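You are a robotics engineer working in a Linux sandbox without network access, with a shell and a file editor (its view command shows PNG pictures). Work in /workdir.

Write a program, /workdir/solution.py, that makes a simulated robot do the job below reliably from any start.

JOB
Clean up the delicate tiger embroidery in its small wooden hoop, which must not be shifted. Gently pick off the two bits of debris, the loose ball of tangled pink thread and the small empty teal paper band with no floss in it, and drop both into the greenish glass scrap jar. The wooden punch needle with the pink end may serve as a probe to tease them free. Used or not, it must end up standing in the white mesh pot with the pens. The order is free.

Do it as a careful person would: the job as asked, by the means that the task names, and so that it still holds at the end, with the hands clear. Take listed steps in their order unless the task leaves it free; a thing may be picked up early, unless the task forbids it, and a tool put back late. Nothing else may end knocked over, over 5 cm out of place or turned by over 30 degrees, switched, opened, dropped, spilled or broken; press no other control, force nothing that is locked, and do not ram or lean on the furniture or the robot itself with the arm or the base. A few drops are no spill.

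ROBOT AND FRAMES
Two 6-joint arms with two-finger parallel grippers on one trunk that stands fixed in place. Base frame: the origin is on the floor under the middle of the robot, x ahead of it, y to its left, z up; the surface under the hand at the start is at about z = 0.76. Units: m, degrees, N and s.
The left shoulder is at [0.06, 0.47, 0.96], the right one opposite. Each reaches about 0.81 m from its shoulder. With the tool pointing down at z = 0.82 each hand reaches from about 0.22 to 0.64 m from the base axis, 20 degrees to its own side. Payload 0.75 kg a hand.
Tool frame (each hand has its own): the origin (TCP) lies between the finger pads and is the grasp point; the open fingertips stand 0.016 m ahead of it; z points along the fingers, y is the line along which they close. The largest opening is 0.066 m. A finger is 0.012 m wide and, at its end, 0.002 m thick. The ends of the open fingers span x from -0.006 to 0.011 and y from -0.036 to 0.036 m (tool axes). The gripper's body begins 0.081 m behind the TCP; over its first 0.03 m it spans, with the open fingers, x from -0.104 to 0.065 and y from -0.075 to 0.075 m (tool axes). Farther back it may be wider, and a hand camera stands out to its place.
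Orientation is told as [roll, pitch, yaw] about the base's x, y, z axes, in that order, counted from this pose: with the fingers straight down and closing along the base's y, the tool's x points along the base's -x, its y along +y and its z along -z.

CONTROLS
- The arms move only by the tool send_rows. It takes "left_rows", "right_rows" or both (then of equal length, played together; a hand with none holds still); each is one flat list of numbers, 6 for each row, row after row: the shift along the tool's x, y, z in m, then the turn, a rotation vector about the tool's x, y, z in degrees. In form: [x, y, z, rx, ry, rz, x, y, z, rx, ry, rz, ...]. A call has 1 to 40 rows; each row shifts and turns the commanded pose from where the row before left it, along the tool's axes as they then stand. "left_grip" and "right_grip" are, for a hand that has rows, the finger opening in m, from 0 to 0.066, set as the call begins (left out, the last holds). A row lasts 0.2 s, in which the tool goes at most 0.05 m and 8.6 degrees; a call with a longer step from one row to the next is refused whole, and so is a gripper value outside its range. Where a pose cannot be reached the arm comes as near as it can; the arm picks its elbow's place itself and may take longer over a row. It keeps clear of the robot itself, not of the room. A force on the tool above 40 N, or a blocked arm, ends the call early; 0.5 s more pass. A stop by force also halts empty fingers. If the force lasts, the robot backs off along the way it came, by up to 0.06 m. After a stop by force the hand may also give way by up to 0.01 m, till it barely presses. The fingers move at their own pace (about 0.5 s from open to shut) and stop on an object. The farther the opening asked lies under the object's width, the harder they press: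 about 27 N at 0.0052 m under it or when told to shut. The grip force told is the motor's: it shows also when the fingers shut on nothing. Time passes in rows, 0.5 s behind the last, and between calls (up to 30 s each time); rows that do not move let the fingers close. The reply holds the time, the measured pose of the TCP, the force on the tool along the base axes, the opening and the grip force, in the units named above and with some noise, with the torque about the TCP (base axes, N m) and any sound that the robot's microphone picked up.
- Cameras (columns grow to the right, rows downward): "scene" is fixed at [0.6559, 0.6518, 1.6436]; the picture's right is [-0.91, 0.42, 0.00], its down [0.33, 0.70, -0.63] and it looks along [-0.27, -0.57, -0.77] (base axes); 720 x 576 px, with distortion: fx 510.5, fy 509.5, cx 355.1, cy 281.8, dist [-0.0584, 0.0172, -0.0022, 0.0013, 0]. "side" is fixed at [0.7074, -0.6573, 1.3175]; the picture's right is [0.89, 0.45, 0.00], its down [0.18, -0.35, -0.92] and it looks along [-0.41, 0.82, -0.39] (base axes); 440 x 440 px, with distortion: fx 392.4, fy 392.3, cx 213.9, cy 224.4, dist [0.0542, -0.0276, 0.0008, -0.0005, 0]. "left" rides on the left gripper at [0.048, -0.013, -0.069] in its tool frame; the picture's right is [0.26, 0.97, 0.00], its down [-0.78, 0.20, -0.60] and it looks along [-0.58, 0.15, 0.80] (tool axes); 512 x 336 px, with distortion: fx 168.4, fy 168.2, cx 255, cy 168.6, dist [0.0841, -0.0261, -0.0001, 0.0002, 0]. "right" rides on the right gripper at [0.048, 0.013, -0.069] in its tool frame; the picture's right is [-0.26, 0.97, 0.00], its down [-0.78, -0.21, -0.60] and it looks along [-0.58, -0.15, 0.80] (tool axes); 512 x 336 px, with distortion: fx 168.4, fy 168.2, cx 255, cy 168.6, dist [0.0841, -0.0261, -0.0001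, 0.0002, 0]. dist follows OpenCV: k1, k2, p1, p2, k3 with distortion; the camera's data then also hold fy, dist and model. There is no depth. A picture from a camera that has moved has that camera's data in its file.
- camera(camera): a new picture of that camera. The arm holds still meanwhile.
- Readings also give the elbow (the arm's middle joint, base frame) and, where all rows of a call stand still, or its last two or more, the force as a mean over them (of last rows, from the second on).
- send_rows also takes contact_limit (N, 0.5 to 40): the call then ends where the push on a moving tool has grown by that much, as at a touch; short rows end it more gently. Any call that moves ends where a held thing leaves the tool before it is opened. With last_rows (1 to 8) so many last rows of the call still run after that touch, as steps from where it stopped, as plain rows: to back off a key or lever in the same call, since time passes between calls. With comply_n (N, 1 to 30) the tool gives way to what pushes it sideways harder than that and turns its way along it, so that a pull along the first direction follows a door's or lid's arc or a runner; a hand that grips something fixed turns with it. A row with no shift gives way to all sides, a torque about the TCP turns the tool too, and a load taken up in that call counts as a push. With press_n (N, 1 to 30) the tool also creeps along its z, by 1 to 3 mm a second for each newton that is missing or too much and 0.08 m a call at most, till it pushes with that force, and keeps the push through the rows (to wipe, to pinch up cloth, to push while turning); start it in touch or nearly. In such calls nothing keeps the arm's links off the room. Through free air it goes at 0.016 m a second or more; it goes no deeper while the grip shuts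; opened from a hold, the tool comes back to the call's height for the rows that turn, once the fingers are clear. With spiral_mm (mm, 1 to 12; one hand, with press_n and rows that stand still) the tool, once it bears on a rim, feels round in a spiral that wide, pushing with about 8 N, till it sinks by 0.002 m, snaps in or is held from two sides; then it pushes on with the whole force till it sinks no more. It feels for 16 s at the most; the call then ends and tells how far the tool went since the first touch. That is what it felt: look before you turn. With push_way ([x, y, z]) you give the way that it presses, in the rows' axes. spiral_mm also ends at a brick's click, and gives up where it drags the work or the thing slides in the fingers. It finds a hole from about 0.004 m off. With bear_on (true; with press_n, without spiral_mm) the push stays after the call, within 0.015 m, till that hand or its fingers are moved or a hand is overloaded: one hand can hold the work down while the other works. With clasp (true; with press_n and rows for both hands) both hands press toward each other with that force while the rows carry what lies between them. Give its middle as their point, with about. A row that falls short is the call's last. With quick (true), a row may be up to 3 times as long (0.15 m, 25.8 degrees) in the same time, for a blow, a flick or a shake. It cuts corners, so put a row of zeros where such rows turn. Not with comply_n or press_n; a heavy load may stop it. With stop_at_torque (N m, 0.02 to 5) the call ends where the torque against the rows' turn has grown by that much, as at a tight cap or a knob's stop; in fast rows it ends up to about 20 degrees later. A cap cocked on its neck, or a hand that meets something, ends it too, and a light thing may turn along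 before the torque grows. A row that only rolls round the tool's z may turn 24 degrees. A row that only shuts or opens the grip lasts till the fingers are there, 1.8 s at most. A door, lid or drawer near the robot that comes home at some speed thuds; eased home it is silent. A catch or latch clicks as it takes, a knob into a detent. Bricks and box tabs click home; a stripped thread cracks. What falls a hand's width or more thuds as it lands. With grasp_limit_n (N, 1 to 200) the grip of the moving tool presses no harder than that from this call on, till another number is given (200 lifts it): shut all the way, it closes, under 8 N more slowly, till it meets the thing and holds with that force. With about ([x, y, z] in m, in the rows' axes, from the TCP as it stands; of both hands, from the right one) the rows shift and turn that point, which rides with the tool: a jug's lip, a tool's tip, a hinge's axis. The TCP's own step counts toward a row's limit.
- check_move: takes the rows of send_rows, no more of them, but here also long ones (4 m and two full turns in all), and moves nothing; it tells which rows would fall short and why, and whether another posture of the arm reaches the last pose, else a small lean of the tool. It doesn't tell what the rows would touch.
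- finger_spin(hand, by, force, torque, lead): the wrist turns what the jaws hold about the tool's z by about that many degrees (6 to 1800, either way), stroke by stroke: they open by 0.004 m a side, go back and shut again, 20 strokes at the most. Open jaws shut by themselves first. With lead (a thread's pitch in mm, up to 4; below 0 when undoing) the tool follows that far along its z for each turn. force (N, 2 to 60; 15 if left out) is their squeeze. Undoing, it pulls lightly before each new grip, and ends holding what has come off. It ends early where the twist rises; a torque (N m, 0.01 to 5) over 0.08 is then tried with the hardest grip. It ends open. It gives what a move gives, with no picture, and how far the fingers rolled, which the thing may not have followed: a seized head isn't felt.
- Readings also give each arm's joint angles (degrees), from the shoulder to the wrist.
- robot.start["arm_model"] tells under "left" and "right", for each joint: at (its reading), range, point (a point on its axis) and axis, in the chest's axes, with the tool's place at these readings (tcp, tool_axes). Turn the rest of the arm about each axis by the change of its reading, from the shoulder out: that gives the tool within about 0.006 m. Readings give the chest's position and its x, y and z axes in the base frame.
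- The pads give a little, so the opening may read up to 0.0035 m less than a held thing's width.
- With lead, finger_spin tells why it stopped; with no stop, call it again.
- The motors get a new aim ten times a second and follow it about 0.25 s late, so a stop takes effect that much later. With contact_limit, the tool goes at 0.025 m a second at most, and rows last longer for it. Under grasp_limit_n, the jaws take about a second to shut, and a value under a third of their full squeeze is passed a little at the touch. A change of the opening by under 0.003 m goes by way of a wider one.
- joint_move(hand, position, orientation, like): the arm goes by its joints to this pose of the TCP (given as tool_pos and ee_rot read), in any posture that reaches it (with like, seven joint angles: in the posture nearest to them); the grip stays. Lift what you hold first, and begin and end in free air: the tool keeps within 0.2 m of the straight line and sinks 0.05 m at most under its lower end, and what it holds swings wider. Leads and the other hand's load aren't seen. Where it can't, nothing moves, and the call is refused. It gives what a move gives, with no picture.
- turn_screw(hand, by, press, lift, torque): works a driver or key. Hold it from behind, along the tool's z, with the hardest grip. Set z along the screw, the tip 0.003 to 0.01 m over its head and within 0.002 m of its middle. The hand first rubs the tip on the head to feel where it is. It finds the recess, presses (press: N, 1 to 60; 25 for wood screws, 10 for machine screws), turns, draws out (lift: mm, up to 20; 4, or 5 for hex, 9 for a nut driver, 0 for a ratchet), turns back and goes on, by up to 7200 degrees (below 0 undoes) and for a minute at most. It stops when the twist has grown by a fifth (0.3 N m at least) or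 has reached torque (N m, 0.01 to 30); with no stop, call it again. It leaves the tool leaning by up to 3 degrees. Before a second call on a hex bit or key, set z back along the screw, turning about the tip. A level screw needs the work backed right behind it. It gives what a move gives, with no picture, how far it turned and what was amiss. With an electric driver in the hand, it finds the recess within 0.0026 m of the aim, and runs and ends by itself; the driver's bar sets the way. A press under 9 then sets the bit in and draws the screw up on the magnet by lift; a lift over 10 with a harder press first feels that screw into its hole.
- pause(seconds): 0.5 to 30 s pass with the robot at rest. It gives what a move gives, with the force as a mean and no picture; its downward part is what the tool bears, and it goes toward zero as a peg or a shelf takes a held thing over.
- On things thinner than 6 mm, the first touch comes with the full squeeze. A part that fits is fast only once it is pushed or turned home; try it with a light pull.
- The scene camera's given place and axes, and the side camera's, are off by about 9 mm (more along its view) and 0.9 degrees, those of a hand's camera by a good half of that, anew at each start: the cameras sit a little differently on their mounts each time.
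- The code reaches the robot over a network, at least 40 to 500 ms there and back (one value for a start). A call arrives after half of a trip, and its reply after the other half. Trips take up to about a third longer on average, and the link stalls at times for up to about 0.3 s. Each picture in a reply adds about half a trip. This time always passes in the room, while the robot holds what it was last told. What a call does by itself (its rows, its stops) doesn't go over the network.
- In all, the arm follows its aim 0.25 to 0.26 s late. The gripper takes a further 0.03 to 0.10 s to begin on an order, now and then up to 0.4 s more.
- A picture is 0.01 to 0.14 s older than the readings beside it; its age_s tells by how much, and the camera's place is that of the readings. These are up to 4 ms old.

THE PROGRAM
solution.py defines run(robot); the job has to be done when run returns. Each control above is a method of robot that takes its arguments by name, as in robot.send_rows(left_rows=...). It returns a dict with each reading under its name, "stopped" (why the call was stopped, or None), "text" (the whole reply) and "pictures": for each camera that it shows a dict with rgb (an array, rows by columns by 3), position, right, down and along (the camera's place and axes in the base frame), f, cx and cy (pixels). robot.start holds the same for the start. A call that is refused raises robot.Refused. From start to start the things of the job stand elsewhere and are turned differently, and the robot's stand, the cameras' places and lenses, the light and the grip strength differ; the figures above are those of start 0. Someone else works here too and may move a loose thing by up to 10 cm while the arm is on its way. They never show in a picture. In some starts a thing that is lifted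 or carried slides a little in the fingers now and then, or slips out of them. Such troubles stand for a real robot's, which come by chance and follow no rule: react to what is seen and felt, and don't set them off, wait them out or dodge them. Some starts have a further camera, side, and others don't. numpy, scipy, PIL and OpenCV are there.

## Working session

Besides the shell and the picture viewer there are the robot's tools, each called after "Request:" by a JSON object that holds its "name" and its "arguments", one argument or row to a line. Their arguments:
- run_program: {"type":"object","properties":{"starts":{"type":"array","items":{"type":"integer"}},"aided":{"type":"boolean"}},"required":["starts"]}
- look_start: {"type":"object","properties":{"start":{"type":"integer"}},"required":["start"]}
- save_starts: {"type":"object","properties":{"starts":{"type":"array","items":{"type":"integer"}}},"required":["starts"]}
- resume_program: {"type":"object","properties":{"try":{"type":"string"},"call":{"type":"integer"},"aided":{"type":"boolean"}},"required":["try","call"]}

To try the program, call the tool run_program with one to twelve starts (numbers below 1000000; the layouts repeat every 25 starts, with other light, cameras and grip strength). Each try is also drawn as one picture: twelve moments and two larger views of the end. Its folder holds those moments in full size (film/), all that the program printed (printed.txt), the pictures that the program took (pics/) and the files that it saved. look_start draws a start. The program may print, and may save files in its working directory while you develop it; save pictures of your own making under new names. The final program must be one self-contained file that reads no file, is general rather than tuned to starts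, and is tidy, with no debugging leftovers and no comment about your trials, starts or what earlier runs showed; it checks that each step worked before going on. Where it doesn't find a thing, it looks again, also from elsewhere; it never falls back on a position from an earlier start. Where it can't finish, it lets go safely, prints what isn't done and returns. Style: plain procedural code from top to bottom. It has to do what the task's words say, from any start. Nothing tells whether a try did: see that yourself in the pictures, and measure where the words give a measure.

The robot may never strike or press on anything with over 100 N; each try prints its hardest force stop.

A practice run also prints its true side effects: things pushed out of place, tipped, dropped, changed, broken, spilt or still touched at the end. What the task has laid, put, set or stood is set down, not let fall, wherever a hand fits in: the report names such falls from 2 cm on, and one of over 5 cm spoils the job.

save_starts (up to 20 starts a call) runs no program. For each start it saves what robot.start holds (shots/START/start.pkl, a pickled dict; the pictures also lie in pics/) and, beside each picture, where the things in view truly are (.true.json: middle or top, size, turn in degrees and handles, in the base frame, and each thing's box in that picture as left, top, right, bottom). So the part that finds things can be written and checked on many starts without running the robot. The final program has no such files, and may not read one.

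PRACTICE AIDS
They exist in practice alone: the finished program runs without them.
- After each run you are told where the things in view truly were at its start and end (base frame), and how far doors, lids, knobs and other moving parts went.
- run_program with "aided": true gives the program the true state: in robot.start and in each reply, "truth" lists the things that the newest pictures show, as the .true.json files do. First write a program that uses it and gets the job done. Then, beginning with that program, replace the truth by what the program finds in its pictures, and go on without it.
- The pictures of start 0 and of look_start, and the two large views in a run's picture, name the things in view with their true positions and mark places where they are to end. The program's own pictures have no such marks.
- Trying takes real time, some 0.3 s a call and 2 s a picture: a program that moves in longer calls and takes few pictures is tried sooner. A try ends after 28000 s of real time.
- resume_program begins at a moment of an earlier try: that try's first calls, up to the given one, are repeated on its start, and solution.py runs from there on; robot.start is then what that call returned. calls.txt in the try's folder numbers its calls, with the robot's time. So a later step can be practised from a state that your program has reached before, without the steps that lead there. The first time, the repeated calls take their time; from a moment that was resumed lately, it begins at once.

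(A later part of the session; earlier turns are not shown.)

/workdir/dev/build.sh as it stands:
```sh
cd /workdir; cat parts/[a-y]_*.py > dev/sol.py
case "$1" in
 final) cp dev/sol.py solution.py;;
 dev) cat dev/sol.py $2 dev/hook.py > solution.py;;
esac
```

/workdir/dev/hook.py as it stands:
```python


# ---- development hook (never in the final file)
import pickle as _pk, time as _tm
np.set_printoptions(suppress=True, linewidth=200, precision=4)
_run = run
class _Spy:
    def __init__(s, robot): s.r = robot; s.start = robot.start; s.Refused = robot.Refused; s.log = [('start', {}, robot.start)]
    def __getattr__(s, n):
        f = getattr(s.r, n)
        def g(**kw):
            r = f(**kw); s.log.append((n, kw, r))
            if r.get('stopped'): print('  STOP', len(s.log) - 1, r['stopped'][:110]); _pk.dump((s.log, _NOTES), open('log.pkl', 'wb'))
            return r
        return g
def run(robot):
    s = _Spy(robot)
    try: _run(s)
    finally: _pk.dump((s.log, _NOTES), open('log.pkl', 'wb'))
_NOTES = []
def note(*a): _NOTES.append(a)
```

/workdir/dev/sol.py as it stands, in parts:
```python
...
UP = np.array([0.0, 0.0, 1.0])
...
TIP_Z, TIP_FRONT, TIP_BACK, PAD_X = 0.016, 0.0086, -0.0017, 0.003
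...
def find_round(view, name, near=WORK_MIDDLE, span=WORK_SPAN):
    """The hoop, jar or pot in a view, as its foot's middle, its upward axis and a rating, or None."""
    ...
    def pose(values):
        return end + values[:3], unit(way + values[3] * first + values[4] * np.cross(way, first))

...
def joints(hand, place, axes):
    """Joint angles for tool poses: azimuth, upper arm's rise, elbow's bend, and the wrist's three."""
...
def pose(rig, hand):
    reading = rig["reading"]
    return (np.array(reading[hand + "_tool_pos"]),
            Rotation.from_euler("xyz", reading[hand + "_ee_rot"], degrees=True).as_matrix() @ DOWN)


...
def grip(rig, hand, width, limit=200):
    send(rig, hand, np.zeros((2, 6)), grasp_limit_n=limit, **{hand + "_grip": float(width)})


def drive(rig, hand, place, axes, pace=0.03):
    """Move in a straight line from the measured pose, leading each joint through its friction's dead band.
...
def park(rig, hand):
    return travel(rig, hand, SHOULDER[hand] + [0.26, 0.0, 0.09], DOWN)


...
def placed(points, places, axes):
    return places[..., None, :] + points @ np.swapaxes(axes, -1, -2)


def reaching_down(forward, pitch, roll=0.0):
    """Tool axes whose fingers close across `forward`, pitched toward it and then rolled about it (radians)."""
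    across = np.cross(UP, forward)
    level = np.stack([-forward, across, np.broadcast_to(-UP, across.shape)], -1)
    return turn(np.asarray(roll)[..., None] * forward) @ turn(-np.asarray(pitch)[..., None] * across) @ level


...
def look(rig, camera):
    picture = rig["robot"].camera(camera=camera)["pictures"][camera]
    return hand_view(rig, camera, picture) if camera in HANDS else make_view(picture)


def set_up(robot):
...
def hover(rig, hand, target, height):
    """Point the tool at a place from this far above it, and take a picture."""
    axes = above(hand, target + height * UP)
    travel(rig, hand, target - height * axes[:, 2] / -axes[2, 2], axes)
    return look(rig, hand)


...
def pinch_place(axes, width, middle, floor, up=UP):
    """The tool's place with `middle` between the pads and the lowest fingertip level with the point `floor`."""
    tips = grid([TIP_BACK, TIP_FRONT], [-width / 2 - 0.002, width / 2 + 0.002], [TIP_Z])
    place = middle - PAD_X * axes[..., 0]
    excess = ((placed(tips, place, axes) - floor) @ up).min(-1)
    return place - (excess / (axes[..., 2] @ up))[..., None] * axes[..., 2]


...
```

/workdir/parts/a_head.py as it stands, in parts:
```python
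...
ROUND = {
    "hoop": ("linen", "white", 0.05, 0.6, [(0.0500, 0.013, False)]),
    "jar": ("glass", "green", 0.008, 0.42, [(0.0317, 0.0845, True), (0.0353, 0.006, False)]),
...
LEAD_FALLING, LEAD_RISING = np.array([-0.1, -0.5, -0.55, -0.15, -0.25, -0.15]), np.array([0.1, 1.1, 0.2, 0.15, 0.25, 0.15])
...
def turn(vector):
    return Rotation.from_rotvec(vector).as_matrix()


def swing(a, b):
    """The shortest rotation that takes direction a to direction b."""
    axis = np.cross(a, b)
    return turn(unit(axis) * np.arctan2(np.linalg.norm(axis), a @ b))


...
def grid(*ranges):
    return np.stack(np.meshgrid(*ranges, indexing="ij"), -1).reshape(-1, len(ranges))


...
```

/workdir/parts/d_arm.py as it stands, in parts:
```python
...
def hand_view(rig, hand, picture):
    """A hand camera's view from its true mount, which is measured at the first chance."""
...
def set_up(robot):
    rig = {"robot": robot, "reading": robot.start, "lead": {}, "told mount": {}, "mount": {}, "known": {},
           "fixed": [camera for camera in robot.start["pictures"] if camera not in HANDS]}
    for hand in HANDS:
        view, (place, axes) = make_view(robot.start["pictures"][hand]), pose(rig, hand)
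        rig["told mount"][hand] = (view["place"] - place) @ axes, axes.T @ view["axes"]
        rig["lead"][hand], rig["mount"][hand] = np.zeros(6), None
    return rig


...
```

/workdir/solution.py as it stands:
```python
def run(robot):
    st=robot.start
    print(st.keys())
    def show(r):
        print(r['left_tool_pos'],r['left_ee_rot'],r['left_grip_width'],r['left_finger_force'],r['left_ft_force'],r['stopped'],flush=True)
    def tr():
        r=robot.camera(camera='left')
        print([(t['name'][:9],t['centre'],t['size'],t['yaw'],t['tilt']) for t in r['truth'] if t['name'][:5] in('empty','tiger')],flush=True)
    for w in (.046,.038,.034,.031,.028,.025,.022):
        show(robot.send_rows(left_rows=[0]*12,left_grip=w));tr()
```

View /workdir/out/a.png

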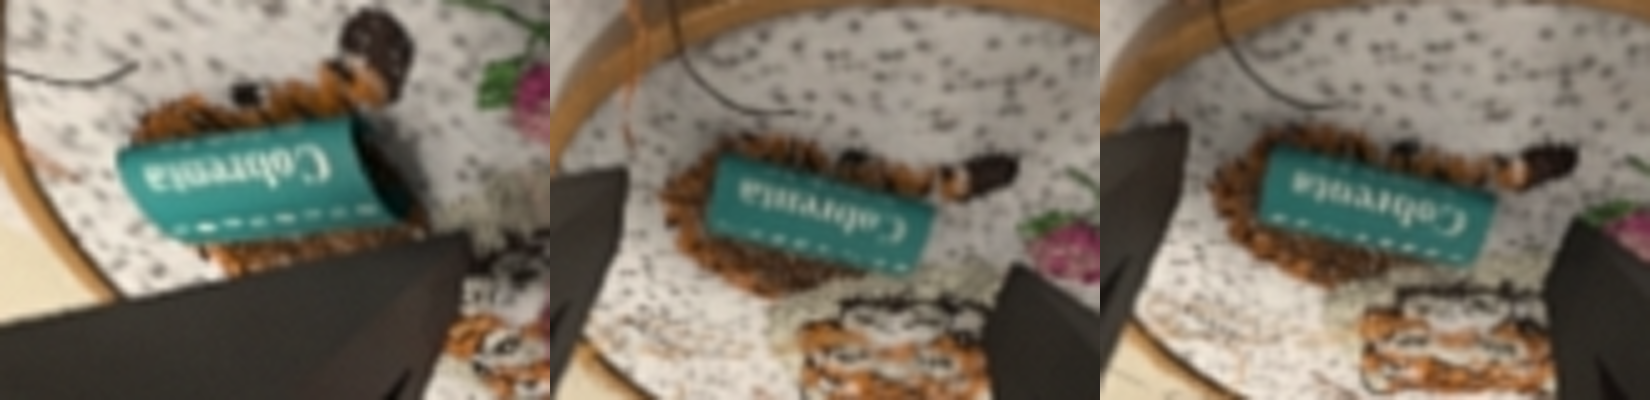

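Request:
{"name": "resume_program", "arguments": {
  "try": "007_start0",
  "call": 44,
  "aided": true
}}

```text
start 0: the program ran to its end; ended at 74 s after 14 calls; force stops 0; side effects: hoop is still touched; empty band is still touched; picture: runs/008_start0/film.png
truly, at the start (base frame, m): thread tangle middle [0.654, 0.37, 0.781], turned 67.0 degrees; scrap jar middle [0.425, 0.175, 0.803], turned 156.0 degrees; empty skein band middle [0.646, 0.33, 0.775], turned -90.0 degrees; punch needle middle [0.414, 0.02, 0.769], turned -90.0 degrees; pen pot middle [0.35, -0.1, 0.809], turned -90.0 degrees; tiger embroidery hoop middle [0.664, 0.352, 0.767], turned -90.0 degrees; pen middle [0.343, -0.09, 0.823], turned 71.0 degrees; pen middle [0.35, -0.107, 0.823], turned -109.0 degrees; thread tangle middle [0.427, 0.158, 0.772], turned 156.0 degrees; thread tangle middle [0.409, 0.182, 0.772], turned 156.0 degrees; floss cone middle [0.565, -0.22, 0.824], turned -90.0 degrees; practice hoop middle [0.59, -0.048, 0.765], turned -70.0 degrees
truly, at the end (base frame, m): thread tangle middle [0.442, 0.187, 0.775], turned -110.0 degrees; scrap jar middle [0.425, 0.175, 0.803], turned 156.0 degrees; empty skein band middle [0.647, 0.331, 0.775], turned -90.0 degrees; punch needle middle [0.414, 0.02, 0.769], turned -90.0 degrees; pen pot middle [0.35, -0.1, 0.809], turned -90.0 degrees; tiger embroidery hoop middle [0.666, 0.349, 0.767], turned -89.0 degrees; parked thread middle [0.631, 0.3, 0.772]; parked thread middle [0.635, 0.297, 0.771]; parked thread middle [0.635, 0.294, 0.768]; parked thread middle [0.606, 0.364, 0.771]; parked thread middle [0.639, 0.384, 0.772]; linen cloth middle [0.638, 0.381, 0.764]; thread offcut middle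 [0.596, 0.301, 0.76]; thread offcut middle [0.593, 0.301, 0.761]; thread offcut middle [0.589, 0.303, 0.76]; thread offcut middle [0.593, 0.297, 0.76]
truly, parts that move: winder crank turns from 0 (shut) to 360 (open) degrees: 0 at the start, 0 to 0 on the way, 0 at the end; winder chuck turns from 0 (shut) to 360 (open) degrees: 0 at the start, 0 to 0 on the way, 0 at the end; hoop thumb screw turns from -360 (shut) to 360 (open) degrees: -0 at the start, -0 to -0 on the way, -0 at the end; practice hoop screw turns from -360 (shut) to 0 (open) degrees: 0 at the start, 0 to 0 on the way, 0 at the end
dict_keys(['stopped', 'text', 'time', 'left_tool_pos', 'left_ee_rot', 'left_ft_force', 'left_moment', 'left_grip_width', 'left_finger_force', 'left_joint angles', 'left_elbow', 'right_tool_pos', 'right_ee_rot', 'right_ft_force', 'right_moment', 'right_grip_width', 'right_finger_force', 'right_joint angles', 'right_elbow', 'chest position', 'chest axes', 'taken', 'truth', 'pictures', 'arm_model'])
[0.6416, 0.3294, 0.7913] [-1.4, -21.4, 17.4] 0.046 0.1 [-3.0, 0.3, 5.0] None
[('empty ske', [0.646, 0.33, 0.775], [0.029, 0.02, 0.006], -89.0, 0), ('tiger emb', [0.665, 0.352, 0.767], [0.108, 0.116, 0.013], -89.0, 0)]
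[0.6416, 0.3294, 0.791] [-1.4, -21.3, 17.4] 0.0382 0.1 [-6.7, 1.6, 5.5] None
[('empty ske', [0.646, 0.33, 0.775], [0.029, 0.02, 0.006], -89.0, 0), ('tiger emb', [0.665, 0.352, 0.767], [0.108, 0.116, 0.013], -89.0, 0)]
[0.6418, 0.3296, 0.791] [-1.5, -21.3, 17.4] 0.0344 0.6 [-7.1, 2.0, 5.0] None
[('empty ske', [0.647, 0.329, 0.775], [0.029, 0.02, 0.006], -89.0, 0), ('tiger emb', [0.665, 0.351, 0.767], [0.108, 0.116, 0.013], -89.0, 0)]
[0.6419, 0.3298, 0.791] [-1.5, -21.3, 17.4] 0.0315 0.4 [-7.0, 2.3, 5.3] None
[('empty ske', [0.647, 0.33, 0.775], [0.029, 0.02, 0.006], -89.0, 0), ('tiger emb', [0.665, 0.351, 0.767], [0.108, 0.116, 0.013], -89.0, 0)]
[0.6424, 0.3299, 0.7912] [-1.6, -21.4, 17.4] 0.0284 0.0 [5.5, -2.4, 5.8] None
[('empty ske', [0.646, 0.333, 0.775], [0.029, 0.02, 0.006], -90.0, 0), ('tiger emb', [0.666, 0.35, 0.767], [0.108, 0.116, 0.013], -89.0, 0)]
[0.6431, 0.3298, 0.7911] [-1.7, -21.6, 17.4] 0.0259 5.3 [5.7, -1.8, 6.7] None
[('empty ske', [0.647, 0.331, 0.775], [0.029, 0.02, 0.006], -90.0, 0), ('tiger emb', [0.666, 0.349, 0.767], [0.108, 0.116, 0.013], -89.0, 0)]
[0.643, 0.3298, 0.7911] [-1.7, -21.6, 17.4] 0.0258 16.1 [-3.6, 1.9, 4.7] None
[('empty ske', [0.647, 0.331, 0.775], [0.029, 0.02, 0.006], -90.0, 0), ('tiger emb', [0.666, 0.349, 0.767], [0.108, 0.116, 0.013], -89.0, 0)]
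```

```bash
cd /workdir && python3 - <<'EOF'
s=open('dev/hook.py').read()
s=s.replace("    def __getattr__","""    def fill(s):
        s.start = dict(s.start); s.start['pictures'] = dict(s.start.get('pictures') or {})
        for c in ('left', 'right', 'scene'):
            if c not in s.start['pictures']: s.start['pictures'][c] = s.r.camera(camera=c)['pictures'][c]
        s.log = [('start', {}, s.start)]
    def __getattr__""").replace("s = _Spy(robot)","s = _Spy(robot); s.fill()")
open('dev/hook.py','w').write(s)
EOF
cat > dev/main2.py <<'EOF'
def run(robot):
    rig = set_up(robot); hand='left'
    park(rig,'right')
    near=np.array([.66,.352-(.05 if min(t['centre'][1] for t in robot.start['truth'] if t['name']=='pen pot')<-.12 else 0),.76])
    view = hover(rig, hand, near, 0.16)
    hoop = find_round(view, "hoop", near, 0.15)
    print('mount',(rig['mount'][hand][0]-rig['told mount'][hand][0])*1e3)
    grip(rig,hand,.012)
    lv=reaching_down(np.array([1.,0,0]),np.radians(12))
    for so in (.04,.012,.005,.003,.002,.001,0,-.001,-.002):
        up=hoop['up'];axes=swing(UP,up)@lv;c=hoop['foot']+.012*up+[-.022,.008,0]
        place=pinch_place(axes,.012,c,c,up)+so*up
        drive(rig,hand,place,axes,.005+max(so,0)/3)
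        v=look(rig,hand);hoop=find_round(v,'hoop',hoop['foot'],.05)
        p,R=pose(rig,hand)
        tips=placed(grid([TIP_BACK,TIP_FRONT],[-.006,.006],[TIP_Z]),p,R)
        T=[t['centre'] for t in robot.log[-1][2]['truth'] if t['name'][:5]=='tiger']
        print(so,((p-place)*1e3).round(1),'z',p[2],'tips',((tips-hoop['foot'])@hoop['up']*1e3-12).round(1),(hoop['foot']*1e3).round(1),np.degrees(hoop['up'][:2]).round(1),hoop['rating'].round(2),T)
    drive(rig,hand,p+.05*UP,R)
EOF
sh dev/build.sh dev dev/main2.py
```

```text
(no output)
```

Request:
{"name": "run_program", "arguments": {
  "starts": [0,3,10],
  "aided": true
}}

```text
start 0: the program crashed; ended at 10 s after 4 calls; force stops 0; side effects: none; picture: runs/009_start0/film.png
truly, at the start (base frame, m): thread tangle middle [0.654, 0.37, 0.781], turned 67.0 degrees; scrap jar middle [0.425, 0.175, 0.803], turned 156.0 degrees; empty skein band middle [0.646, 0.33, 0.775], turned -90.0 degrees; punch needle middle [0.414, 0.02, 0.769], turned -90.0 degrees; pen pot middle [0.35, -0.1, 0.809], turned -90.0 degrees; tiger embroidery hoop middle [0.664, 0.352, 0.767], turned -90.0 degrees; pen middle [0.343, -0.09, 0.823], turned 71.0 degrees; pen middle [0.35, -0.107, 0.823], turned -109.0 degrees; thread tangle middle [0.427, 0.158, 0.772], turned 156.0 degrees; thread tangle middle [0.409, 0.182, 0.772], turned 156.0 degrees; floss cone middle [0.565, -0.22, 0.824], turned -90.0 degrees; practice hoop middle [0.59, -0.048, 0.765], turned -70.0 degrees
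truly, at the end (base frame, m): thread tangle middle [0.654, 0.37, 0.781], turned 67.0 degrees; scrap jar middle [0.425, 0.175, 0.803], turned 156.0 degrees; empty skein band middle [0.646, 0.33, 0.775], turned -90.0 degrees; punch needle middle [0.414, 0.02, 0.769], turned -90.0 degrees; pen pot middle [0.35, -0.1, 0.809], turned -90.0 degrees; tiger embroidery hoop middle [0.664, 0.352, 0.767], turned -90.0 degrees; linen cloth middle [0.636, 0.384, 0.764]; hoop thumb screw middle [0.721, 0.376, 0.769], turned to -0.0 degrees (shut -360.0, open 360.0); flame floss skein middle [0.756, 0.359, 0.768], turned -90.0 degrees; floss skein middle [0.77, 0.372, 0.768], turned -90.0 degrees; butter floss skein middle [0.692, 0.504, 0.766], turned -90.0 degrees; short floss hank middle [0.758, 0.414, 0.765], turned -90.0 degrees; salmon floss skein middle [0.782, 0.379, 0.768], turned -90.0 degrees; floss skein middle [0.788, 0.46, 0.768], turned -90.0 degrees; clear floss sleeve middle [0.803, 0.362, 0.774], turned -90.0 degrees; thread offcut middle [0.775, 0.263, 0.761]
truly, parts that move: winder crank turns from 0 (shut) to 360 (open) degrees: 0 at the start, 0 to 0 on the way, 0 at the end; winder chuck turns from 0 (shut) to 360 (open) degrees: 0 at the start, 0 to 0 on the way, 0 at the end; hoop thumb screw turns from -360 (shut) to 360 (open) degrees: -0 at the start, -0 to -0 on the way, -0 at the end
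Traceback (most recent call last):
  File "solution.py", line 702, in run
    try: _run(s)
         ~~~~^^^
  File "solution.py", line 667, in run
    print('mount',(rig['mount'][hand][0]-rig['told mount'][hand][0])*1e3)
                   ~~~~~~~~~~~~~~~~~~^^^
TypeError: 'NoneType' object is not subscriptable

start 3: the program crashed; ended at 10 s after 4 calls; force stops 0; side effects: none; picture: runs/009_start3/film.png
truly, at the start (base frame, m): thread tangle middle [0.654, 0.37, 0.781], turned 67.0 degrees; scrap jar middle [0.367, 0.117, 0.803], turned -32.0 degrees; empty skein band middle [0.646, 0.33, 0.775], turned -90.0 degrees; punch needle middle [0.414, 0.02, 0.769], turned -90.0 degrees; pen pot middle [0.35, -0.1, 0.809], turned -90.0 degrees; tiger embroidery hoop middle [0.664, 0.352, 0.767], turned -90.0 degrees; pen middle [0.343, -0.09, 0.823], turned 71.0 degrees; pen middle [0.35, -0.107, 0.823], turned -109.0 degrees; thread tangle middle [0.381, 0.108, 0.772], turned -32.0 degrees; thread tangle middle [0.367, 0.134, 0.772], turned -32.0 degrees; linen cloth middle [0.636, 0.384, 0.764]; practice hoop middle [0.59, -0.048, 0.765], turned -70.0 degrees; floss cone middle [0.565, -0.22, 0.824], turned -90.0 degrees; hoop thumb screw middle [0.721, 0.376, 0.769], turned to -0.0 degrees (shut -360.0, open 360.0)
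truly, at the end (base frame, m): thread tangle middle [0.654, 0.37, 0.781], turned 67.0 degrees; scrap jar middle [0.367, 0.117, 0.803], turned -32.0 degrees; empty skein band middle [0.646, 0.33, 0.775], turned -90.0 degrees; punch needle middle [0.414, 0.02, 0.769], turned -90.0 degrees; pen pot middle [0.35, -0.1, 0.809], turned -90.0 degrees; tiger embroidery hoop middle [0.664, 0.352, 0.767], turned -90.0 degrees; parked thread middle [0.645, 0.399, 0.773]; linen cloth middle [0.636, 0.384, 0.764]; hoop thumb screw middle [0.721, 0.376, 0.769], turned to -0.0 degrees (shut -360.0, open 360.0); flame floss skein middle [0.756, 0.359, 0.768], turned -90.0 degrees; floss skein middle [0.77, 0.372, 0.768], turned -90.0 degrees; butter floss skein middle [0.692, 0.504, 0.766], turned -90.0 degrees; short floss hank middle [0.758, 0.414, 0.765], turned -90.0 degrees; salmon floss skein middle [0.782, 0.379, 0.768], turned -90.0 degrees; thread offcut middle [0.764, 0.258, 0.762]; floss skein middle [0.788, 0.46, 0.768], turned -90.0 degrees
truly, parts that move: hoop thumb screw turns from -360 (shut) to 360 (open) degrees: -0 at the start, -0 to -0 on the way, -0 at the end; winder crank turns from 0 (shut) to 360 (open) degrees: 0 at the start, 0 to 0 on the way, 0 at the end; winder chuck turns from 0 (shut) to 360 (open) degrees: 0 at the start, 0 to 0 on the way, 0 at the end
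Traceback (most recent call last):
  File "solution.py", line 702, in run
    try: _run(s)
         ~~~~^^^
  File "solution.py", line 667, in run
    print('mount',(rig['mount'][hand][0]-rig['told mount'][hand][0])*1e3)
                   ~~~~~~~~~~~~~~~~~~^^^
TypeError: 'NoneType' object is not subscriptable

start 10: the program crashed; ended at 10 s after 4 calls; force stops 0; side effects: none; picture: runs/009_start10/film.png
truly, at the start (base frame, m): thread tangle middle [0.654, 0.37, 0.781], turned 67.0 degrees; scrap jar middle [0.468, 0.221, 0.803], turned 10.0 degrees; empty skein band middle [0.646, 0.33, 0.775], turned -90.0 degrees; punch needle middle [0.414, 0.02, 0.769], turned -90.0 degrees; pen pot middle [0.35, -0.1, 0.809], turned -90.0 degrees; tiger embroidery hoop middle [0.664, 0.352, 0.767], turned -90.0 degrees; pen middle [0.343, -0.09, 0.823], turned 71.0 degrees; pen middle [0.35, -0.107, 0.823], turned -109.0 degrees; thread tangle middle [0.457, 0.234, 0.772], turned 10.0 degrees; thread tangle middle [0.485, 0.224, 0.772], turned 10.0 degrees; parked thread middle [0.645, 0.399, 0.773]; linen cloth middle [0.636, 0.384, 0.764]; parked thread middle [0.695, 0.331, 0.772]; practice hoop middle [0.59, -0.048, 0.765], turned -70.0 degrees; butter floss skein middle [0.692, 0.504, 0.766], turned -90.0 degrees; hoop thumb screw middle [0.721, 0.376, 0.769], turned to -0.0 degrees (shut -360.0, open 360.0)
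truly, at the end (base frame, m): thread tangle middle [0.654, 0.37, 0.781], turned 67.0 degrees; scrap jar middle [0.468, 0.221, 0.803], turned 10.0 degrees; empty skein band middle [0.646, 0.33, 0.775], turned -90.0 degrees; punch needle middle [0.414, 0.02, 0.769], turned -90.0 degrees; pen pot middle [0.35, -0.1, 0.809], turned -90.0 degrees; tiger embroidery hoop middle [0.664, 0.352, 0.767], turned -90.0 degrees; parked thread middle [0.645, 0.399, 0.773]; linen cloth middle [0.636, 0.384, 0.764]; parked thread middle [0.695, 0.331, 0.772]; hoop thumb screw middle [0.721, 0.376, 0.769], turned to -0.0 degrees (shut -360.0, open 360.0); flame floss skein middle [0.756, 0.359, 0.768], turned -90.0 degrees; floss skein middle [0.77, 0.372, 0.768], turned -90.0 degrees; butter floss skein middle [0.692, 0.504, 0.766], turned -90.0 degrees; short floss hank middle [0.758, 0.414, 0.765], turned -90.0 degrees; thread tangle middle [0.485, 0.224, 0.772], turned 10.0 degrees; thread tangle middle [0.457, 0.234, 0.772], turned 10.0 degrees
truly, parts that move: hoop thumb screw turns from -360 (shut) to 360 (open) degrees: -0 at the start, -0 to -0 on the way, -0 at the end; winder crank turns from 0 (shut) to 360 (open) degrees: 0 at the start, 0 to 0 on the way, 0 at the end; winder chuck turns from 0 (shut) to 360 (open) degrees: 0 at the start, 0 to 0 on the way, 0 at the end
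Traceback (most recent call last):
  File "solution.py", line 702, in run
    try: _run(s)
         ~~~~^^^
  File "solution.py", line 667, in run
    print('mount',(rig['mount'][hand][0]-rig['told mount'][hand][0])*1e3)
                   ~~~~~~~~~~~~~~~~~~^^^
TypeError: 'NoneType' object is not subscriptable
```

```bash
cd /workdir && python3 - <<'EOF'
s=open('parts/d_arm.py').read()
s=s.replace('''        rig["lead"][hand], rig["mount"][hand] = np.zeros(6), None
''','''        rig["lead"][hand], rig["mount"][hand] = np.zeros(6), None
        hand_view(rig, hand, robot.start["pictures"][hand])
''')
open('parts/d_arm.py','w').write(s)
s=open('dev/main2.py').read()
s=s.replace("    park(rig,'right')\n","""    park(rig,'right');park(rig,hand)
    m0=rig['mount'][hand];rig['mount'][hand]=None;look(rig,hand);m1=rig['mount'][hand]
    print('two mounts', (m0[0]-m1[0])*1e3, Rotation.from_matrix(m0[1]@m1[1].T).as_rotvec(degrees=True))
""")
open('dev/main2.py','w').write(s)
EOF
sh dev/build.sh dev dev/main2.py
```

```text
(no output)
```

Request:
{"name": "run_program", "arguments": {
  "starts": [0,3],
  "aided": true
}}

```text
start 0: the program crashed; ended at 35 s after 25 calls; force stops 0; side effects: hoop is still touched; thread is still touched; picture: runs/010_start0/film.png
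truly, at the start (base frame, m): thread tangle middle [0.654, 0.37, 0.781], turned 67.0 degrees; scrap jar middle [0.425, 0.175, 0.803], turned 156.0 degrees; empty skein band middle [0.646, 0.33, 0.775], turned -90.0 degrees; punch needle middle [0.414, 0.02, 0.769], turned -90.0 degrees; pen pot middle [0.35, -0.1, 0.809], turned -90.0 degrees; tiger embroidery hoop middle [0.664, 0.352, 0.767], turned -90.0 degrees; pen middle [0.343, -0.09, 0.823], turned 71.0 degrees; pen middle [0.35, -0.107, 0.823], turned -109.0 degrees; thread tangle middle [0.427, 0.158, 0.772], turned 156.0 degrees; thread tangle middle [0.409, 0.182, 0.772], turned 156.0 degrees; floss cone middle [0.565, -0.22, 0.824], turned -90.0 degrees; practice hoop middle [0.59, -0.048, 0.765], turned -70.0 degrees
truly, at the end (base frame, m): thread tangle middle [0.656, 0.373, 0.782], turned 62.0 degrees; scrap jar middle [0.425, 0.175, 0.803], turned 156.0 degrees; empty skein band middle [0.646, 0.33, 0.775], turned -90.0 degrees; punch needle middle [0.414, 0.02, 0.769], turned -90.0 degrees; pen pot middle [0.35, -0.1, 0.809], turned -90.0 degrees; tiger embroidery hoop middle [0.664, 0.352, 0.767], turned -90.0 degrees; parked thread middle [0.639, 0.388, 0.772]; linen cloth middle [0.637, 0.385, 0.764]; parked thread middle [0.605, 0.369, 0.771]; parked thread middle [0.646, 0.396, 0.772]; parked thread middle [0.646, 0.398, 0.775]; parked thread middle [0.627, 0.304, 0.772]; parked thread middle [0.631, 0.301, 0.772]; parked thread middle [0.629, 0.301, 0.772]; thread offcut middle [0.576, 0.359, 0.763]; thread offcut middle [0.596, 0.301, 0.76]
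truly, parts that move: winder crank turns from 0 (shut) to 360 (open) degrees: 0 at the start, 0 to 0 on the way, 0 at the end; winder chuck turns from 0 (shut) to 360 (open) degrees: 0 at the start, 0 to 0 on the way, 0 at the end; hoop thumb screw turns from -360 (shut) to 360 (open) degrees: -0 at the start, -0 to -0 on the way, -0 at the end
two mounts [-0.0265  0.1483 -0.0686] [0.0881 0.0319 0.0362]
mount [ 3.4603  1.1109 -3.326 ]
0.04 [0.6 1.8 1.9] z 0.833 tips [45.9 46.1 43.7 43.9] [661.2 348.6 760.4] [-1.5  1.1] 0.8 [[0.664, 0.352, 0.767]]
0.012 [ 0.1 -1.8 -2.1] z 0.7997 tips [12.5 12.5 10.4 10.3] [660.6 350.  760.6] [-1.5  0.9] 0.68 [[0.664, 0.352, 0.767]]
0.005 [ 0.4 -0.4  1.9] z 0.7969 tips [9.8 9.9 7.7 7.7] [660.5 349.7 760.5] [-1.4  0.9] 0.66 [[0.664, 0.352, 0.767]]
0.003 [ 0.5 -0.3  0. ] z 0.7929 tips [5.8 5.8 3.7 3.6] [660.3 349.8 760.5] [-1.4  0.8] 0.64 [[0.664, 0.352, 0.766]]
0.002 [-0.3  1.1  0.1] z 0.792 tips [5.  5.1 2.9 3. ] [660.2 350.  760.4] [-1.5  1. ] 0.62 [[0.664, 0.352, 0.767]]
0.001 [ 0.   0.7 -0.4] z 0.7904 tips [3.3 3.3 1.1 1.1] [660.1 349.8 760.5] [-1.5  0.9] 0.62 [[0.664, 0.352, 0.767]]
0 [ 0.2 -1.2  1.1] z 0.791 tips [3.7 3.6 1.6 1.5] [660.3 349.6 760.8] [-1.5  0.8] 0.62 [[0.664, 0.351, 0.767]]
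-0.001 [0.5 0.3 1.6] z 0.7908 tips [3.5 3.6 1.4 1.5] [660.4 350.6 760.6] [-1.5  0.9] 0.61 [[0.664, 0.352, 0.767]]
Traceback (most recent call last):
  File "solution.py", line 705, in run
    try: _run(s)
         ~~~~^^^
  File "solution.py", line 681, in run
    print(so,((p-place)*1e3).round(1),'z',p[2],'tips',((tips-hoop['foot'])@hoop['up']*1e3-12).round(1),(hoop['foot']*1e3).round(1),np.degrees(hoop['up'][:2]).round(1),hoop['rating'].round(2),T)
                                                             ~~~~^^^^^^^^
TypeError: 'NoneType' object is not subscriptable

start 3: the program crashed; ended at 23 s after 13 calls; force stops 0; side effects: none; picture: runs/010_start3/film.png
truly, at the start (base frame, m): thread tangle middle [0.654, 0.37, 0.781], turned 67.0 degrees; scrap jar middle [0.367, 0.117, 0.803], turned -32.0 degrees; empty skein band middle [0.646, 0.33, 0.775], turned -90.0 degrees; punch needle middle [0.414, 0.02, 0.769], turned -90.0 degrees; pen pot middle [0.35, -0.1, 0.809], turned -90.0 degrees; tiger embroidery hoop middle [0.664, 0.352, 0.767], turned -90.0 degrees; pen middle [0.343, -0.09, 0.823], turned 71.0 degrees; pen middle [0.35, -0.107, 0.823], turned -109.0 degrees; thread tangle middle [0.381, 0.108, 0.772], turned -32.0 degrees; thread tangle middle [0.367, 0.134, 0.772], turned -32.0 degrees; linen cloth middle [0.636, 0.384, 0.764]; practice hoop middle [0.59, -0.048, 0.765], turned -70.0 degrees; floss cone middle [0.565, -0.22, 0.824], turned -90.0 degrees; hoop thumb screw middle [0.721, 0.376, 0.769], turned to -0.0 degrees (shut -360.0, open 360.0)
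truly, at the end (base frame, m): thread tangle middle [0.655, 0.37, 0.781], turned 61.0 degrees; scrap jar middle [0.367, 0.117, 0.803], turned -32.0 degrees; empty skein band middle [0.646, 0.33, 0.775], turned -90.0 degrees; punch needle middle [0.414, 0.02, 0.769], turned -90.0 degrees; pen pot middle [0.35, -0.1, 0.809], turned -90.0 degrees; tiger embroidery hoop middle [0.664, 0.352, 0.767], turned -90.0 degrees; parked thread middle [0.64, 0.387, 0.772]; linen cloth middle [0.636, 0.384, 0.764]; parked thread middle [0.604, 0.368, 0.771]; parked thread middle [0.647, 0.399, 0.773]; parked thread middle [0.627, 0.303, 0.772]; parked thread middle [0.629, 0.3, 0.772]; parked thread middle [0.631, 0.3, 0.772]; thread offcut middle [0.576, 0.358, 0.763]; thread offcut middle [0.589, 0.303, 0.76]; thread offcut middle [0.593, 0.301, 0.761]
truly, parts that move: hoop thumb screw turns from -360 (shut) to 360 (open) degrees: -0 at the start, -0 to -0 on the way, -0 at the end; winder crank turns from 0 (shut) to 360 (open) degrees: 0 at the start, 0 to 0 on the way, 0 at the end; winder chuck turns from 0 (shut) to 360 (open) degrees: 0 at the start, 0 to 0 on the way, 0 at the end
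two mounts [-0.0401 -0.0219 -0.0125] [-0.0104  0.0261 -0.0015]
mount [-1.3723  2.6517 -1.3233]
0.04 [2.  1.4 0.9] z 0.8278 tips [42.1 42.1 40.  40. ] [660.2 351.1 758.4] [-0.7 -1.4] 0.74 [[0.664, 0.352, 0.767]]
0.012 [ 0.4 -1.8  0.4] z 0.8002 tips [14.4 14.4 12.2 12.2] [659.9 350.5 758.5] [-0.5 -1.5] 0.63 [[0.664, 0.352, 0.767]]
Traceback (most recent call last):
  File "solution.py", line 705, in run
    try: _run(s)
         ~~~~^^^
  File "solution.py", line 681, in run
    print(so,((p-place)*1e3).round(1),'z',p[2],'tips',((tips-hoop['foot'])@hoop['up']*1e3-12).round(1),(hoop['foot']*1e3).round(1),np.degrees(hoop['up'][:2]).round(1),hoop['rating'].round(2),T)
                                                             ~~~~^^^^^^^^
TypeError: 'NoneType' object is not subscriptable
```

```bash
cd /workdir && sed -i 's/"white", 0.05, 0.6,/"white", 0.05, 0.45,/' parts/a_head.py && cat > dev/main2.py <<'EOF'
def run(robot):
    global LEAD_RISING,LEAD_FALLING
    rig = set_up(robot); hand='left'
    park(rig,'right');park(rig,hand)
    rng=np.random.default_rng(int(robot.start['left_tool_pos'][0]*1e4))
    for c,pit in (([.65,.35,.86],12),([.45,.25,.93],0)):
      lv=reaching_down(np.array([1.,0,0]),np.radians(pit))
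      for k in range(6):
        drive(rig,hand,np.array(c)+[0,0,.06],lv)
        for so in (.025,.008,.003,0):
            place=np.array(c)+[*rng.normal(0,.0012,2),so]
            axes=turn(rng.normal(0,.002,3))@lv
            q0=joints(hand,*pose(rig,hand));l0=rig['lead'][hand].copy();j0=np.array(rig['reading']['left_joint angles'])
            drive(rig,hand,place,axes,.005+so/3)
            note(q0,joints(hand,place,axes),joints(hand,*pose(rig,hand)),l0,rig['lead'][hand].copy(),pose(rig,hand)[0]-place,so,pit)
EOF
sh dev/build.sh dev dev/main2.py; cat > dev/t8.py <<'EOF'
from data import *
N=[]
for f in sorted(glob.glob('runs/%s*/log.pkl'%sys.argv[1])): N+=pickle.load(open(f,'rb'))[1]
q0,qg,q1,l0,l1,e,so,pit=[np.array(x) for x in zip(*N)]
for p in (12,0):
  for s in (.025,.008,.003,0):
    m=(so==s)&(pit==p);print(p,s,(e[m].mean(0)*1e3).round(1),(e[m].std(0)*1e3).round(1),(abs(e[m]).max(0)*1e3).round(1))
for j in range(6):
    d=qg[:,j]-q0[:,j];err=(q1[:,j]-qg[:,j])*np.sign(d);rev=l0[:,j]!=l1[:,j];mv=abs(d)>.06
    out=[]
    for r in (rev,~rev):
      for lo,hi in ((.06,.25),(.25,.8),(.8,99)):
        m=r&(abs(d)>lo)&(abs(d)<=hi);out.append('%2d %5.2f %4.2f'%(m.sum(),err[m].mean(),err[m].std()) if m.any() else ' '*13)
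    print(j,'rev',' | '.join(out[:3]),' same',' | '.join(out[3:]))
EOF
```

```text
(no output)
```

Request:
{"name": "run_program", "arguments": {
  "starts": [0,3],
  "aided": true
}}

```text
start 0: the program ran to its end; ended at 118 s after 62 calls; force stops 0; side effects: none; picture: runs/011_start0/film.png
truly, at the start (base frame, m): thread tangle middle [0.654, 0.37, 0.781], turned 67.0 degrees; scrap jar middle [0.425, 0.175, 0.803], turned 156.0 degrees; empty skein band middle [0.646, 0.33, 0.775], turned -90.0 degrees; punch needle middle [0.414, 0.02, 0.769], turned -90.0 degrees; pen pot middle [0.35, -0.1, 0.809], turned -90.0 degrees; tiger embroidery hoop middle [0.664, 0.352, 0.767], turned -90.0 degrees; pen middle [0.343, -0.09, 0.823], turned 71.0 degrees; pen middle [0.35, -0.107, 0.823], turned -109.0 degrees; thread tangle middle [0.427, 0.158, 0.772], turned 156.0 degrees; thread tangle middle [0.409, 0.182, 0.772], turned 156.0 degrees; floss cone middle [0.565, -0.22, 0.824], turned -90.0 degrees; practice hoop middle [0.59, -0.048, 0.765], turned -70.0 degrees
truly, at the end (base frame, m): thread tangle middle [0.654, 0.37, 0.781], turned 67.0 degrees; scrap jar middle [0.425, 0.175, 0.803], turned 156.0 degrees; empty skein band middle [0.646, 0.33, 0.775], turned -90.0 degrees; punch needle middle [0.414, 0.02, 0.769], turned -90.0 degrees; pen pot middle [0.35, -0.1, 0.809], turned -90.0 degrees; tiger embroidery hoop middle [0.664, 0.352, 0.767], turned -90.0 degrees; thread tangle middle [0.409, 0.182, 0.772], turned 156.0 degrees; thread tangle middle [0.427, 0.158, 0.772], turned 156.0 degrees; linen cloth middle [0.636, 0.384, 0.764]; winder crank middle [0.534, -0.43, 0.823], turned to 0.0 degrees (shut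 0.0, open 360.0); hoop thumb screw middle [0.721, 0.376, 0.769], turned to -0.0 degrees (shut -360.0, open 360.0); flame floss skein middle [0.756, 0.359, 0.768], turned -90.0 degrees; thread offcut middle [0.775, 0.263, 0.761]; practice hoop middle [0.59, -0.048, 0.765], turned -70.0 degrees; floss skein middle [0.77, 0.372, 0.768], turned -90.0 degrees; winder chuck middle [0.565, -0.33, 0.806], turned to 0.0 degrees (shut 0.0, open 360.0)
truly, parts that move: winder crank turns from 0 (shut) to 360 (open) degrees: 0 at the start, 0 to 0 on the way, 0 at the end; winder chuck turns from 0 (shut) to 360 (open) degrees: 0 at the start, 0 to 0 on the way, 0 at the end; hoop thumb screw turns from -360 (shut) to 360 (open) degrees: -0 at the start, -0 to -0 on the way, -0 at the end

start 3: the program ran to its end; ended at 118 s after 62 calls; force stops 0; side effects: none; picture: runs/011_start3/film.png
truly, at the start (base frame, m): thread tangle middle [0.654, 0.37, 0.781], turned 67.0 degrees; scrap jar middle [0.367, 0.117, 0.803], turned -32.0 degrees; empty skein band middle [0.646, 0.33, 0.775], turned -90.0 degrees; punch needle middle [0.414, 0.02, 0.769], turned -90.0 degrees; pen pot middle [0.35, -0.1, 0.809], turned -90.0 degrees; tiger embroidery hoop middle [0.664, 0.352, 0.767], turned -90.0 degrees; pen middle [0.343, -0.09, 0.823], turned 71.0 degrees; pen middle [0.35, -0.107, 0.823], turned -109.0 degrees; thread tangle middle [0.381, 0.108, 0.772], turned -32.0 degrees; thread tangle middle [0.367, 0.134, 0.772], turned -32.0 degrees; linen cloth middle [0.636, 0.384, 0.764]; practice hoop middle [0.59, -0.048, 0.765], turned -70.0 degrees; floss cone middle [0.565, -0.22, 0.824], turned -90.0 degrees; hoop thumb screw middle [0.721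, 0.376, 0.769], turned to -0.0 degrees (shut -360.0, open 360.0)
truly, at the end (base frame, m): thread tangle middle [0.654, 0.37, 0.781], turned 67.0 degrees; scrap jar middle [0.367, 0.117, 0.803], turned -32.0 degrees; empty skein band middle [0.646, 0.33, 0.775], turned -90.0 degrees; punch needle middle [0.414, 0.02, 0.769], turned -90.0 degrees; pen pot middle [0.35, -0.1, 0.809], turned -90.0 degrees; tiger embroidery hoop middle [0.664, 0.352, 0.767], turned -90.0 degrees; thread tangle middle [0.367, 0.134, 0.772], turned -32.0 degrees; thread tangle middle [0.381, 0.108, 0.772], turned -32.0 degrees; linen cloth middle [0.636, 0.384, 0.764]; winder crank middle [0.534, -0.43, 0.823], turned to 0.0 degrees (shut 0.0, open 360.0); hoop thumb screw middle [0.721, 0.376, 0.769], turned to -0.0 degrees (shut -360.0, open 360.0); thread offcut middle [0.764, 0.258, 0.762]; practice hoop middle [0.59, -0.048, 0.765], turned -70.0 degrees; flame floss skein middle [0.756, 0.359, 0.768], turned -90.0 degrees; thread offcut middle [0.775, 0.263, 0.761]; winder chuck middle [0.565, -0.33, 0.806], turned to 0.0 degrees (shut 0.0, open 360.0)
truly, parts that move: hoop thumb screw turns from -360 (shut) to 360 (open) degrees: -0 at the start, -0 to -0 on the way, -0 at the end; winder crank turns from 0 (shut) to 360 (open) degrees: 0 at the start, 0 to 0 on the way, 0 at the end; winder chuck turns from 0 (shut) to 360 (open) degrees: 0 at the start, 0 to 0 on the way, 0 at the end
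```

```bash
cd /workdir && python3 dev/t8.py 011
```

```text
12 0.025 [ 0.3 -0.4  1.6] [1.7 0.8 8.1] [ 3.3  2.  12.8]
12 0.008 [0.2 0.6 2.3] [1.  1.  3.5] [2.  2.3 8.5]
12 0.003 [ 0.7 -0.6  2. ] [1.4 1.2 4.5] [ 3.6  2.8 12.2]
12 0 [-0.4 -0.  -1.6] [1.1 0.8 3.7] [2.2 1.5 6.2]
0 0.025 [ 0.4 -0.3  3.8] [1.  0.9 1.4] [1.9 2.7 6. ]
0 0.008 [ 0.1 -0.   0.5] [0.8 1.  1.9] [1.3 1.9 5.1]
0 0.003 [-0.1 -0.1 -0.6] [0.8 0.7 0.9] [1.8 1.5 2.7]
0 0 [-0.2 -0.2 -0.2] [0.8 1.  1.7] [1.5 2.1 5.1]
0 rev 32 -0.03 0.11 | 17 -0.14 0.10 |                same 20  0.04 0.10 |  6 -0.02 0.10 |              
1 rev  9 -0.09 0.12 | 16 -0.44 0.15 | 15 -0.58 0.23  same  8  0.00 0.16 | 19 -0.07 0.22 | 24 -0.18 0.32
2 rev  1  0.31 0.00 |  6  0.05 0.44 | 33  0.02 0.54  same  4 -0.09 0.04 | 18 -0.12 0.25 | 32  0.17 0.38
3 rev 32  0.08 0.15 | 27  0.07 0.16 |                same 15  0.05 0.20 |  6  0.16 0.13 |              
4 rev  2  0.46 0.17 |  3  0.19 0.48 | 27  0.06 0.44  same  4  0.01 0.12 | 20 -0.11 0.24 | 37  0.14 0.36
5 rev 15  0.11 0.18 | 33 -0.01 0.26 |  8 -0.03 0.36  same  8  0.23 0.14 | 23  0.11 0.24 |              
```

```bash
cd /workdir && cat >> dev/t8.py <<'EOF'
np.set_printoptions(precision=2,floatmode='fixed')
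for i in list(range(16))+list(range(48,60)):
    print(so[i],(qg-q0)[i,[1,2,4]],(l1-l0)[i,[1,2,4]],'got',(q1-q0)[i,[1,2,4]],e[i]*1e3)
EOF
python3 dev/t8.py 011 | tail -28
```

```text
0.025 [ 0.41  6.68 -6.86] [ 1.60  0.75 -0.50] got [-0.06  7.54 -7.59] [-2.00 -1.19 -9.50]
0.008 [-0.54  0.54 -1.83] [-1.60  0.00  0.00] got [ 0.00  0.18 -1.61] [1.73 0.45 7.70]
0.003 [-0.69  1.04 -1.15] [0.00 0.00 0.00] got [-0.42  1.24 -1.42] [ 0.34 -0.89  1.90]
0.0 [ 0.18  1.26 -0.75] [1.60 0.00 0.00] got [-0.05  1.30 -0.70] [-0.55  0.96 -2.60]
0.025 [-0.82  3.93 -5.32] [-1.60  0.75 -0.50] got [-0.20  3.58 -4.87] [ 0.46 -0.82  8.30]
0.008 [-0.32  4.20 -3.89] [0.00 0.00 0.00] got [-0.24  4.37 -4.29] [0.87 0.58 0.10]
0.003 [-1.52 -1.93  0.57] [ 0.00 -0.75  0.50] got [-1.36 -1.81  0.49] [ 0.05 -0.17  1.10]
0.0 [ 0.48  1.68 -1.07] [ 1.60  0.75 -0.50] got [-0.07  1.11 -0.70] [ 0.32  0.27 -2.70]
0.025 [ 0.03  6.64 -7.22] [-1.60  0.75 -0.50] got [-0.24  7.37 -8.08] [-0.43  0.19 -6.60]
0.008 [-0.66  0.77 -1.45] [0.00 0.00 0.00] got [-0.03  0.39 -1.10] [ 1.14 -1.19  8.50]
0.003 [-1.75 -0.81 -0.12] [ 0.00 -0.75  0.00] got [-1.46 -0.97 -0.30] [2.19 1.71 4.10]
0.0 [-0.13  1.03 -0.46] [0.00 0.75 0.00] got [-0.46  1.21 -0.32] [-2.03 -0.45 -4.70]
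0.025 [ 0.67  7.12 -7.14] [ 0.00  0.75 -0.50] got [ 0.96  7.97 -7.80] [-0.80  0.14 -1.50]
0.008 [-1.09  0.97 -2.27] [-1.60  0.00  0.00] got [-0.48  1.02 -1.90] [-0.27  1.14  5.90]
0.003 [-1.25 -0.32 -0.58] [ 0.00 -0.75  0.00] got [-0.95 -0.63 -1.20] [ 3.63 -1.85  5.50]
0.0 [ 0.49  2.41 -0.76] [1.60 0.75 0.00] got [-0.06  2.38 -0.57] [-1.58 -0.18 -5.70]
0.025 [ 1.23  8.64 -7.89] [ 1.60  0.75 -0.50] got [ 0.12  8.89 -8.38] [ -0.83   0.70 -12.80]
0.008 [-0.06  0.84 -1.92] [-1.60  0.00  0.00] got [ 0.11  1.24 -2.37] [ 0.18  0.40 -0.30]
0.003 [-0.19  0.53 -0.62] [0.00 0.00 0.00] got [-0.00  0.45 -0.66] [ 0.68 -0.61  2.50]
0.0 [-0.32  0.40 -0.31] [0.00 0.00 0.00] got [-0.01  0.26 -0.16] [ 0.30 -1.54  4.00]
0.025 [-0.54  4.55 -5.89] [-1.60  0.75 -0.50] got [ 0.09  4.36 -6.00] [ 1.83 -0.54  7.80]
0.008 [-1.43  1.98 -2.70] [0.00 0.00 0.00] got [-1.21  2.23 -2.70] [-0.35  1.69  0.90]
0.003 [ 0.28  1.66 -1.31] [1.60 0.00 0.00] got [ 0.13  2.06 -1.63] [-1.30 -1.68 -3.70]
0.0 [-0.15 -0.38  0.10] [-1.60 -0.75  0.50] got [-0.09 -1.10  0.74] [1.24 0.89 4.40]
0.025 [-0.04  5.17 -5.69] [-1.60  0.75 -0.50] got [ 0.05  3.70 -4.90] [ 3.26 -0.28  9.00]
0.008 [-1.02  2.98 -3.09] [0.00 0.00 0.00] got [-0.09  4.68 -4.12] [-2.05  1.65  0.50]
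0.003 [-1.64 -2.08  0.64] [ 0.00 -0.75  0.50] got [-1.96 -3.25  1.50] [1.65 0.46 2.90]
0.0 [ 0.43  1.95 -1.49] [ 1.60  0.75 -0.50] got [-0.01  2.24 -1.58] [-1.80 -0.05 -6.20]
```

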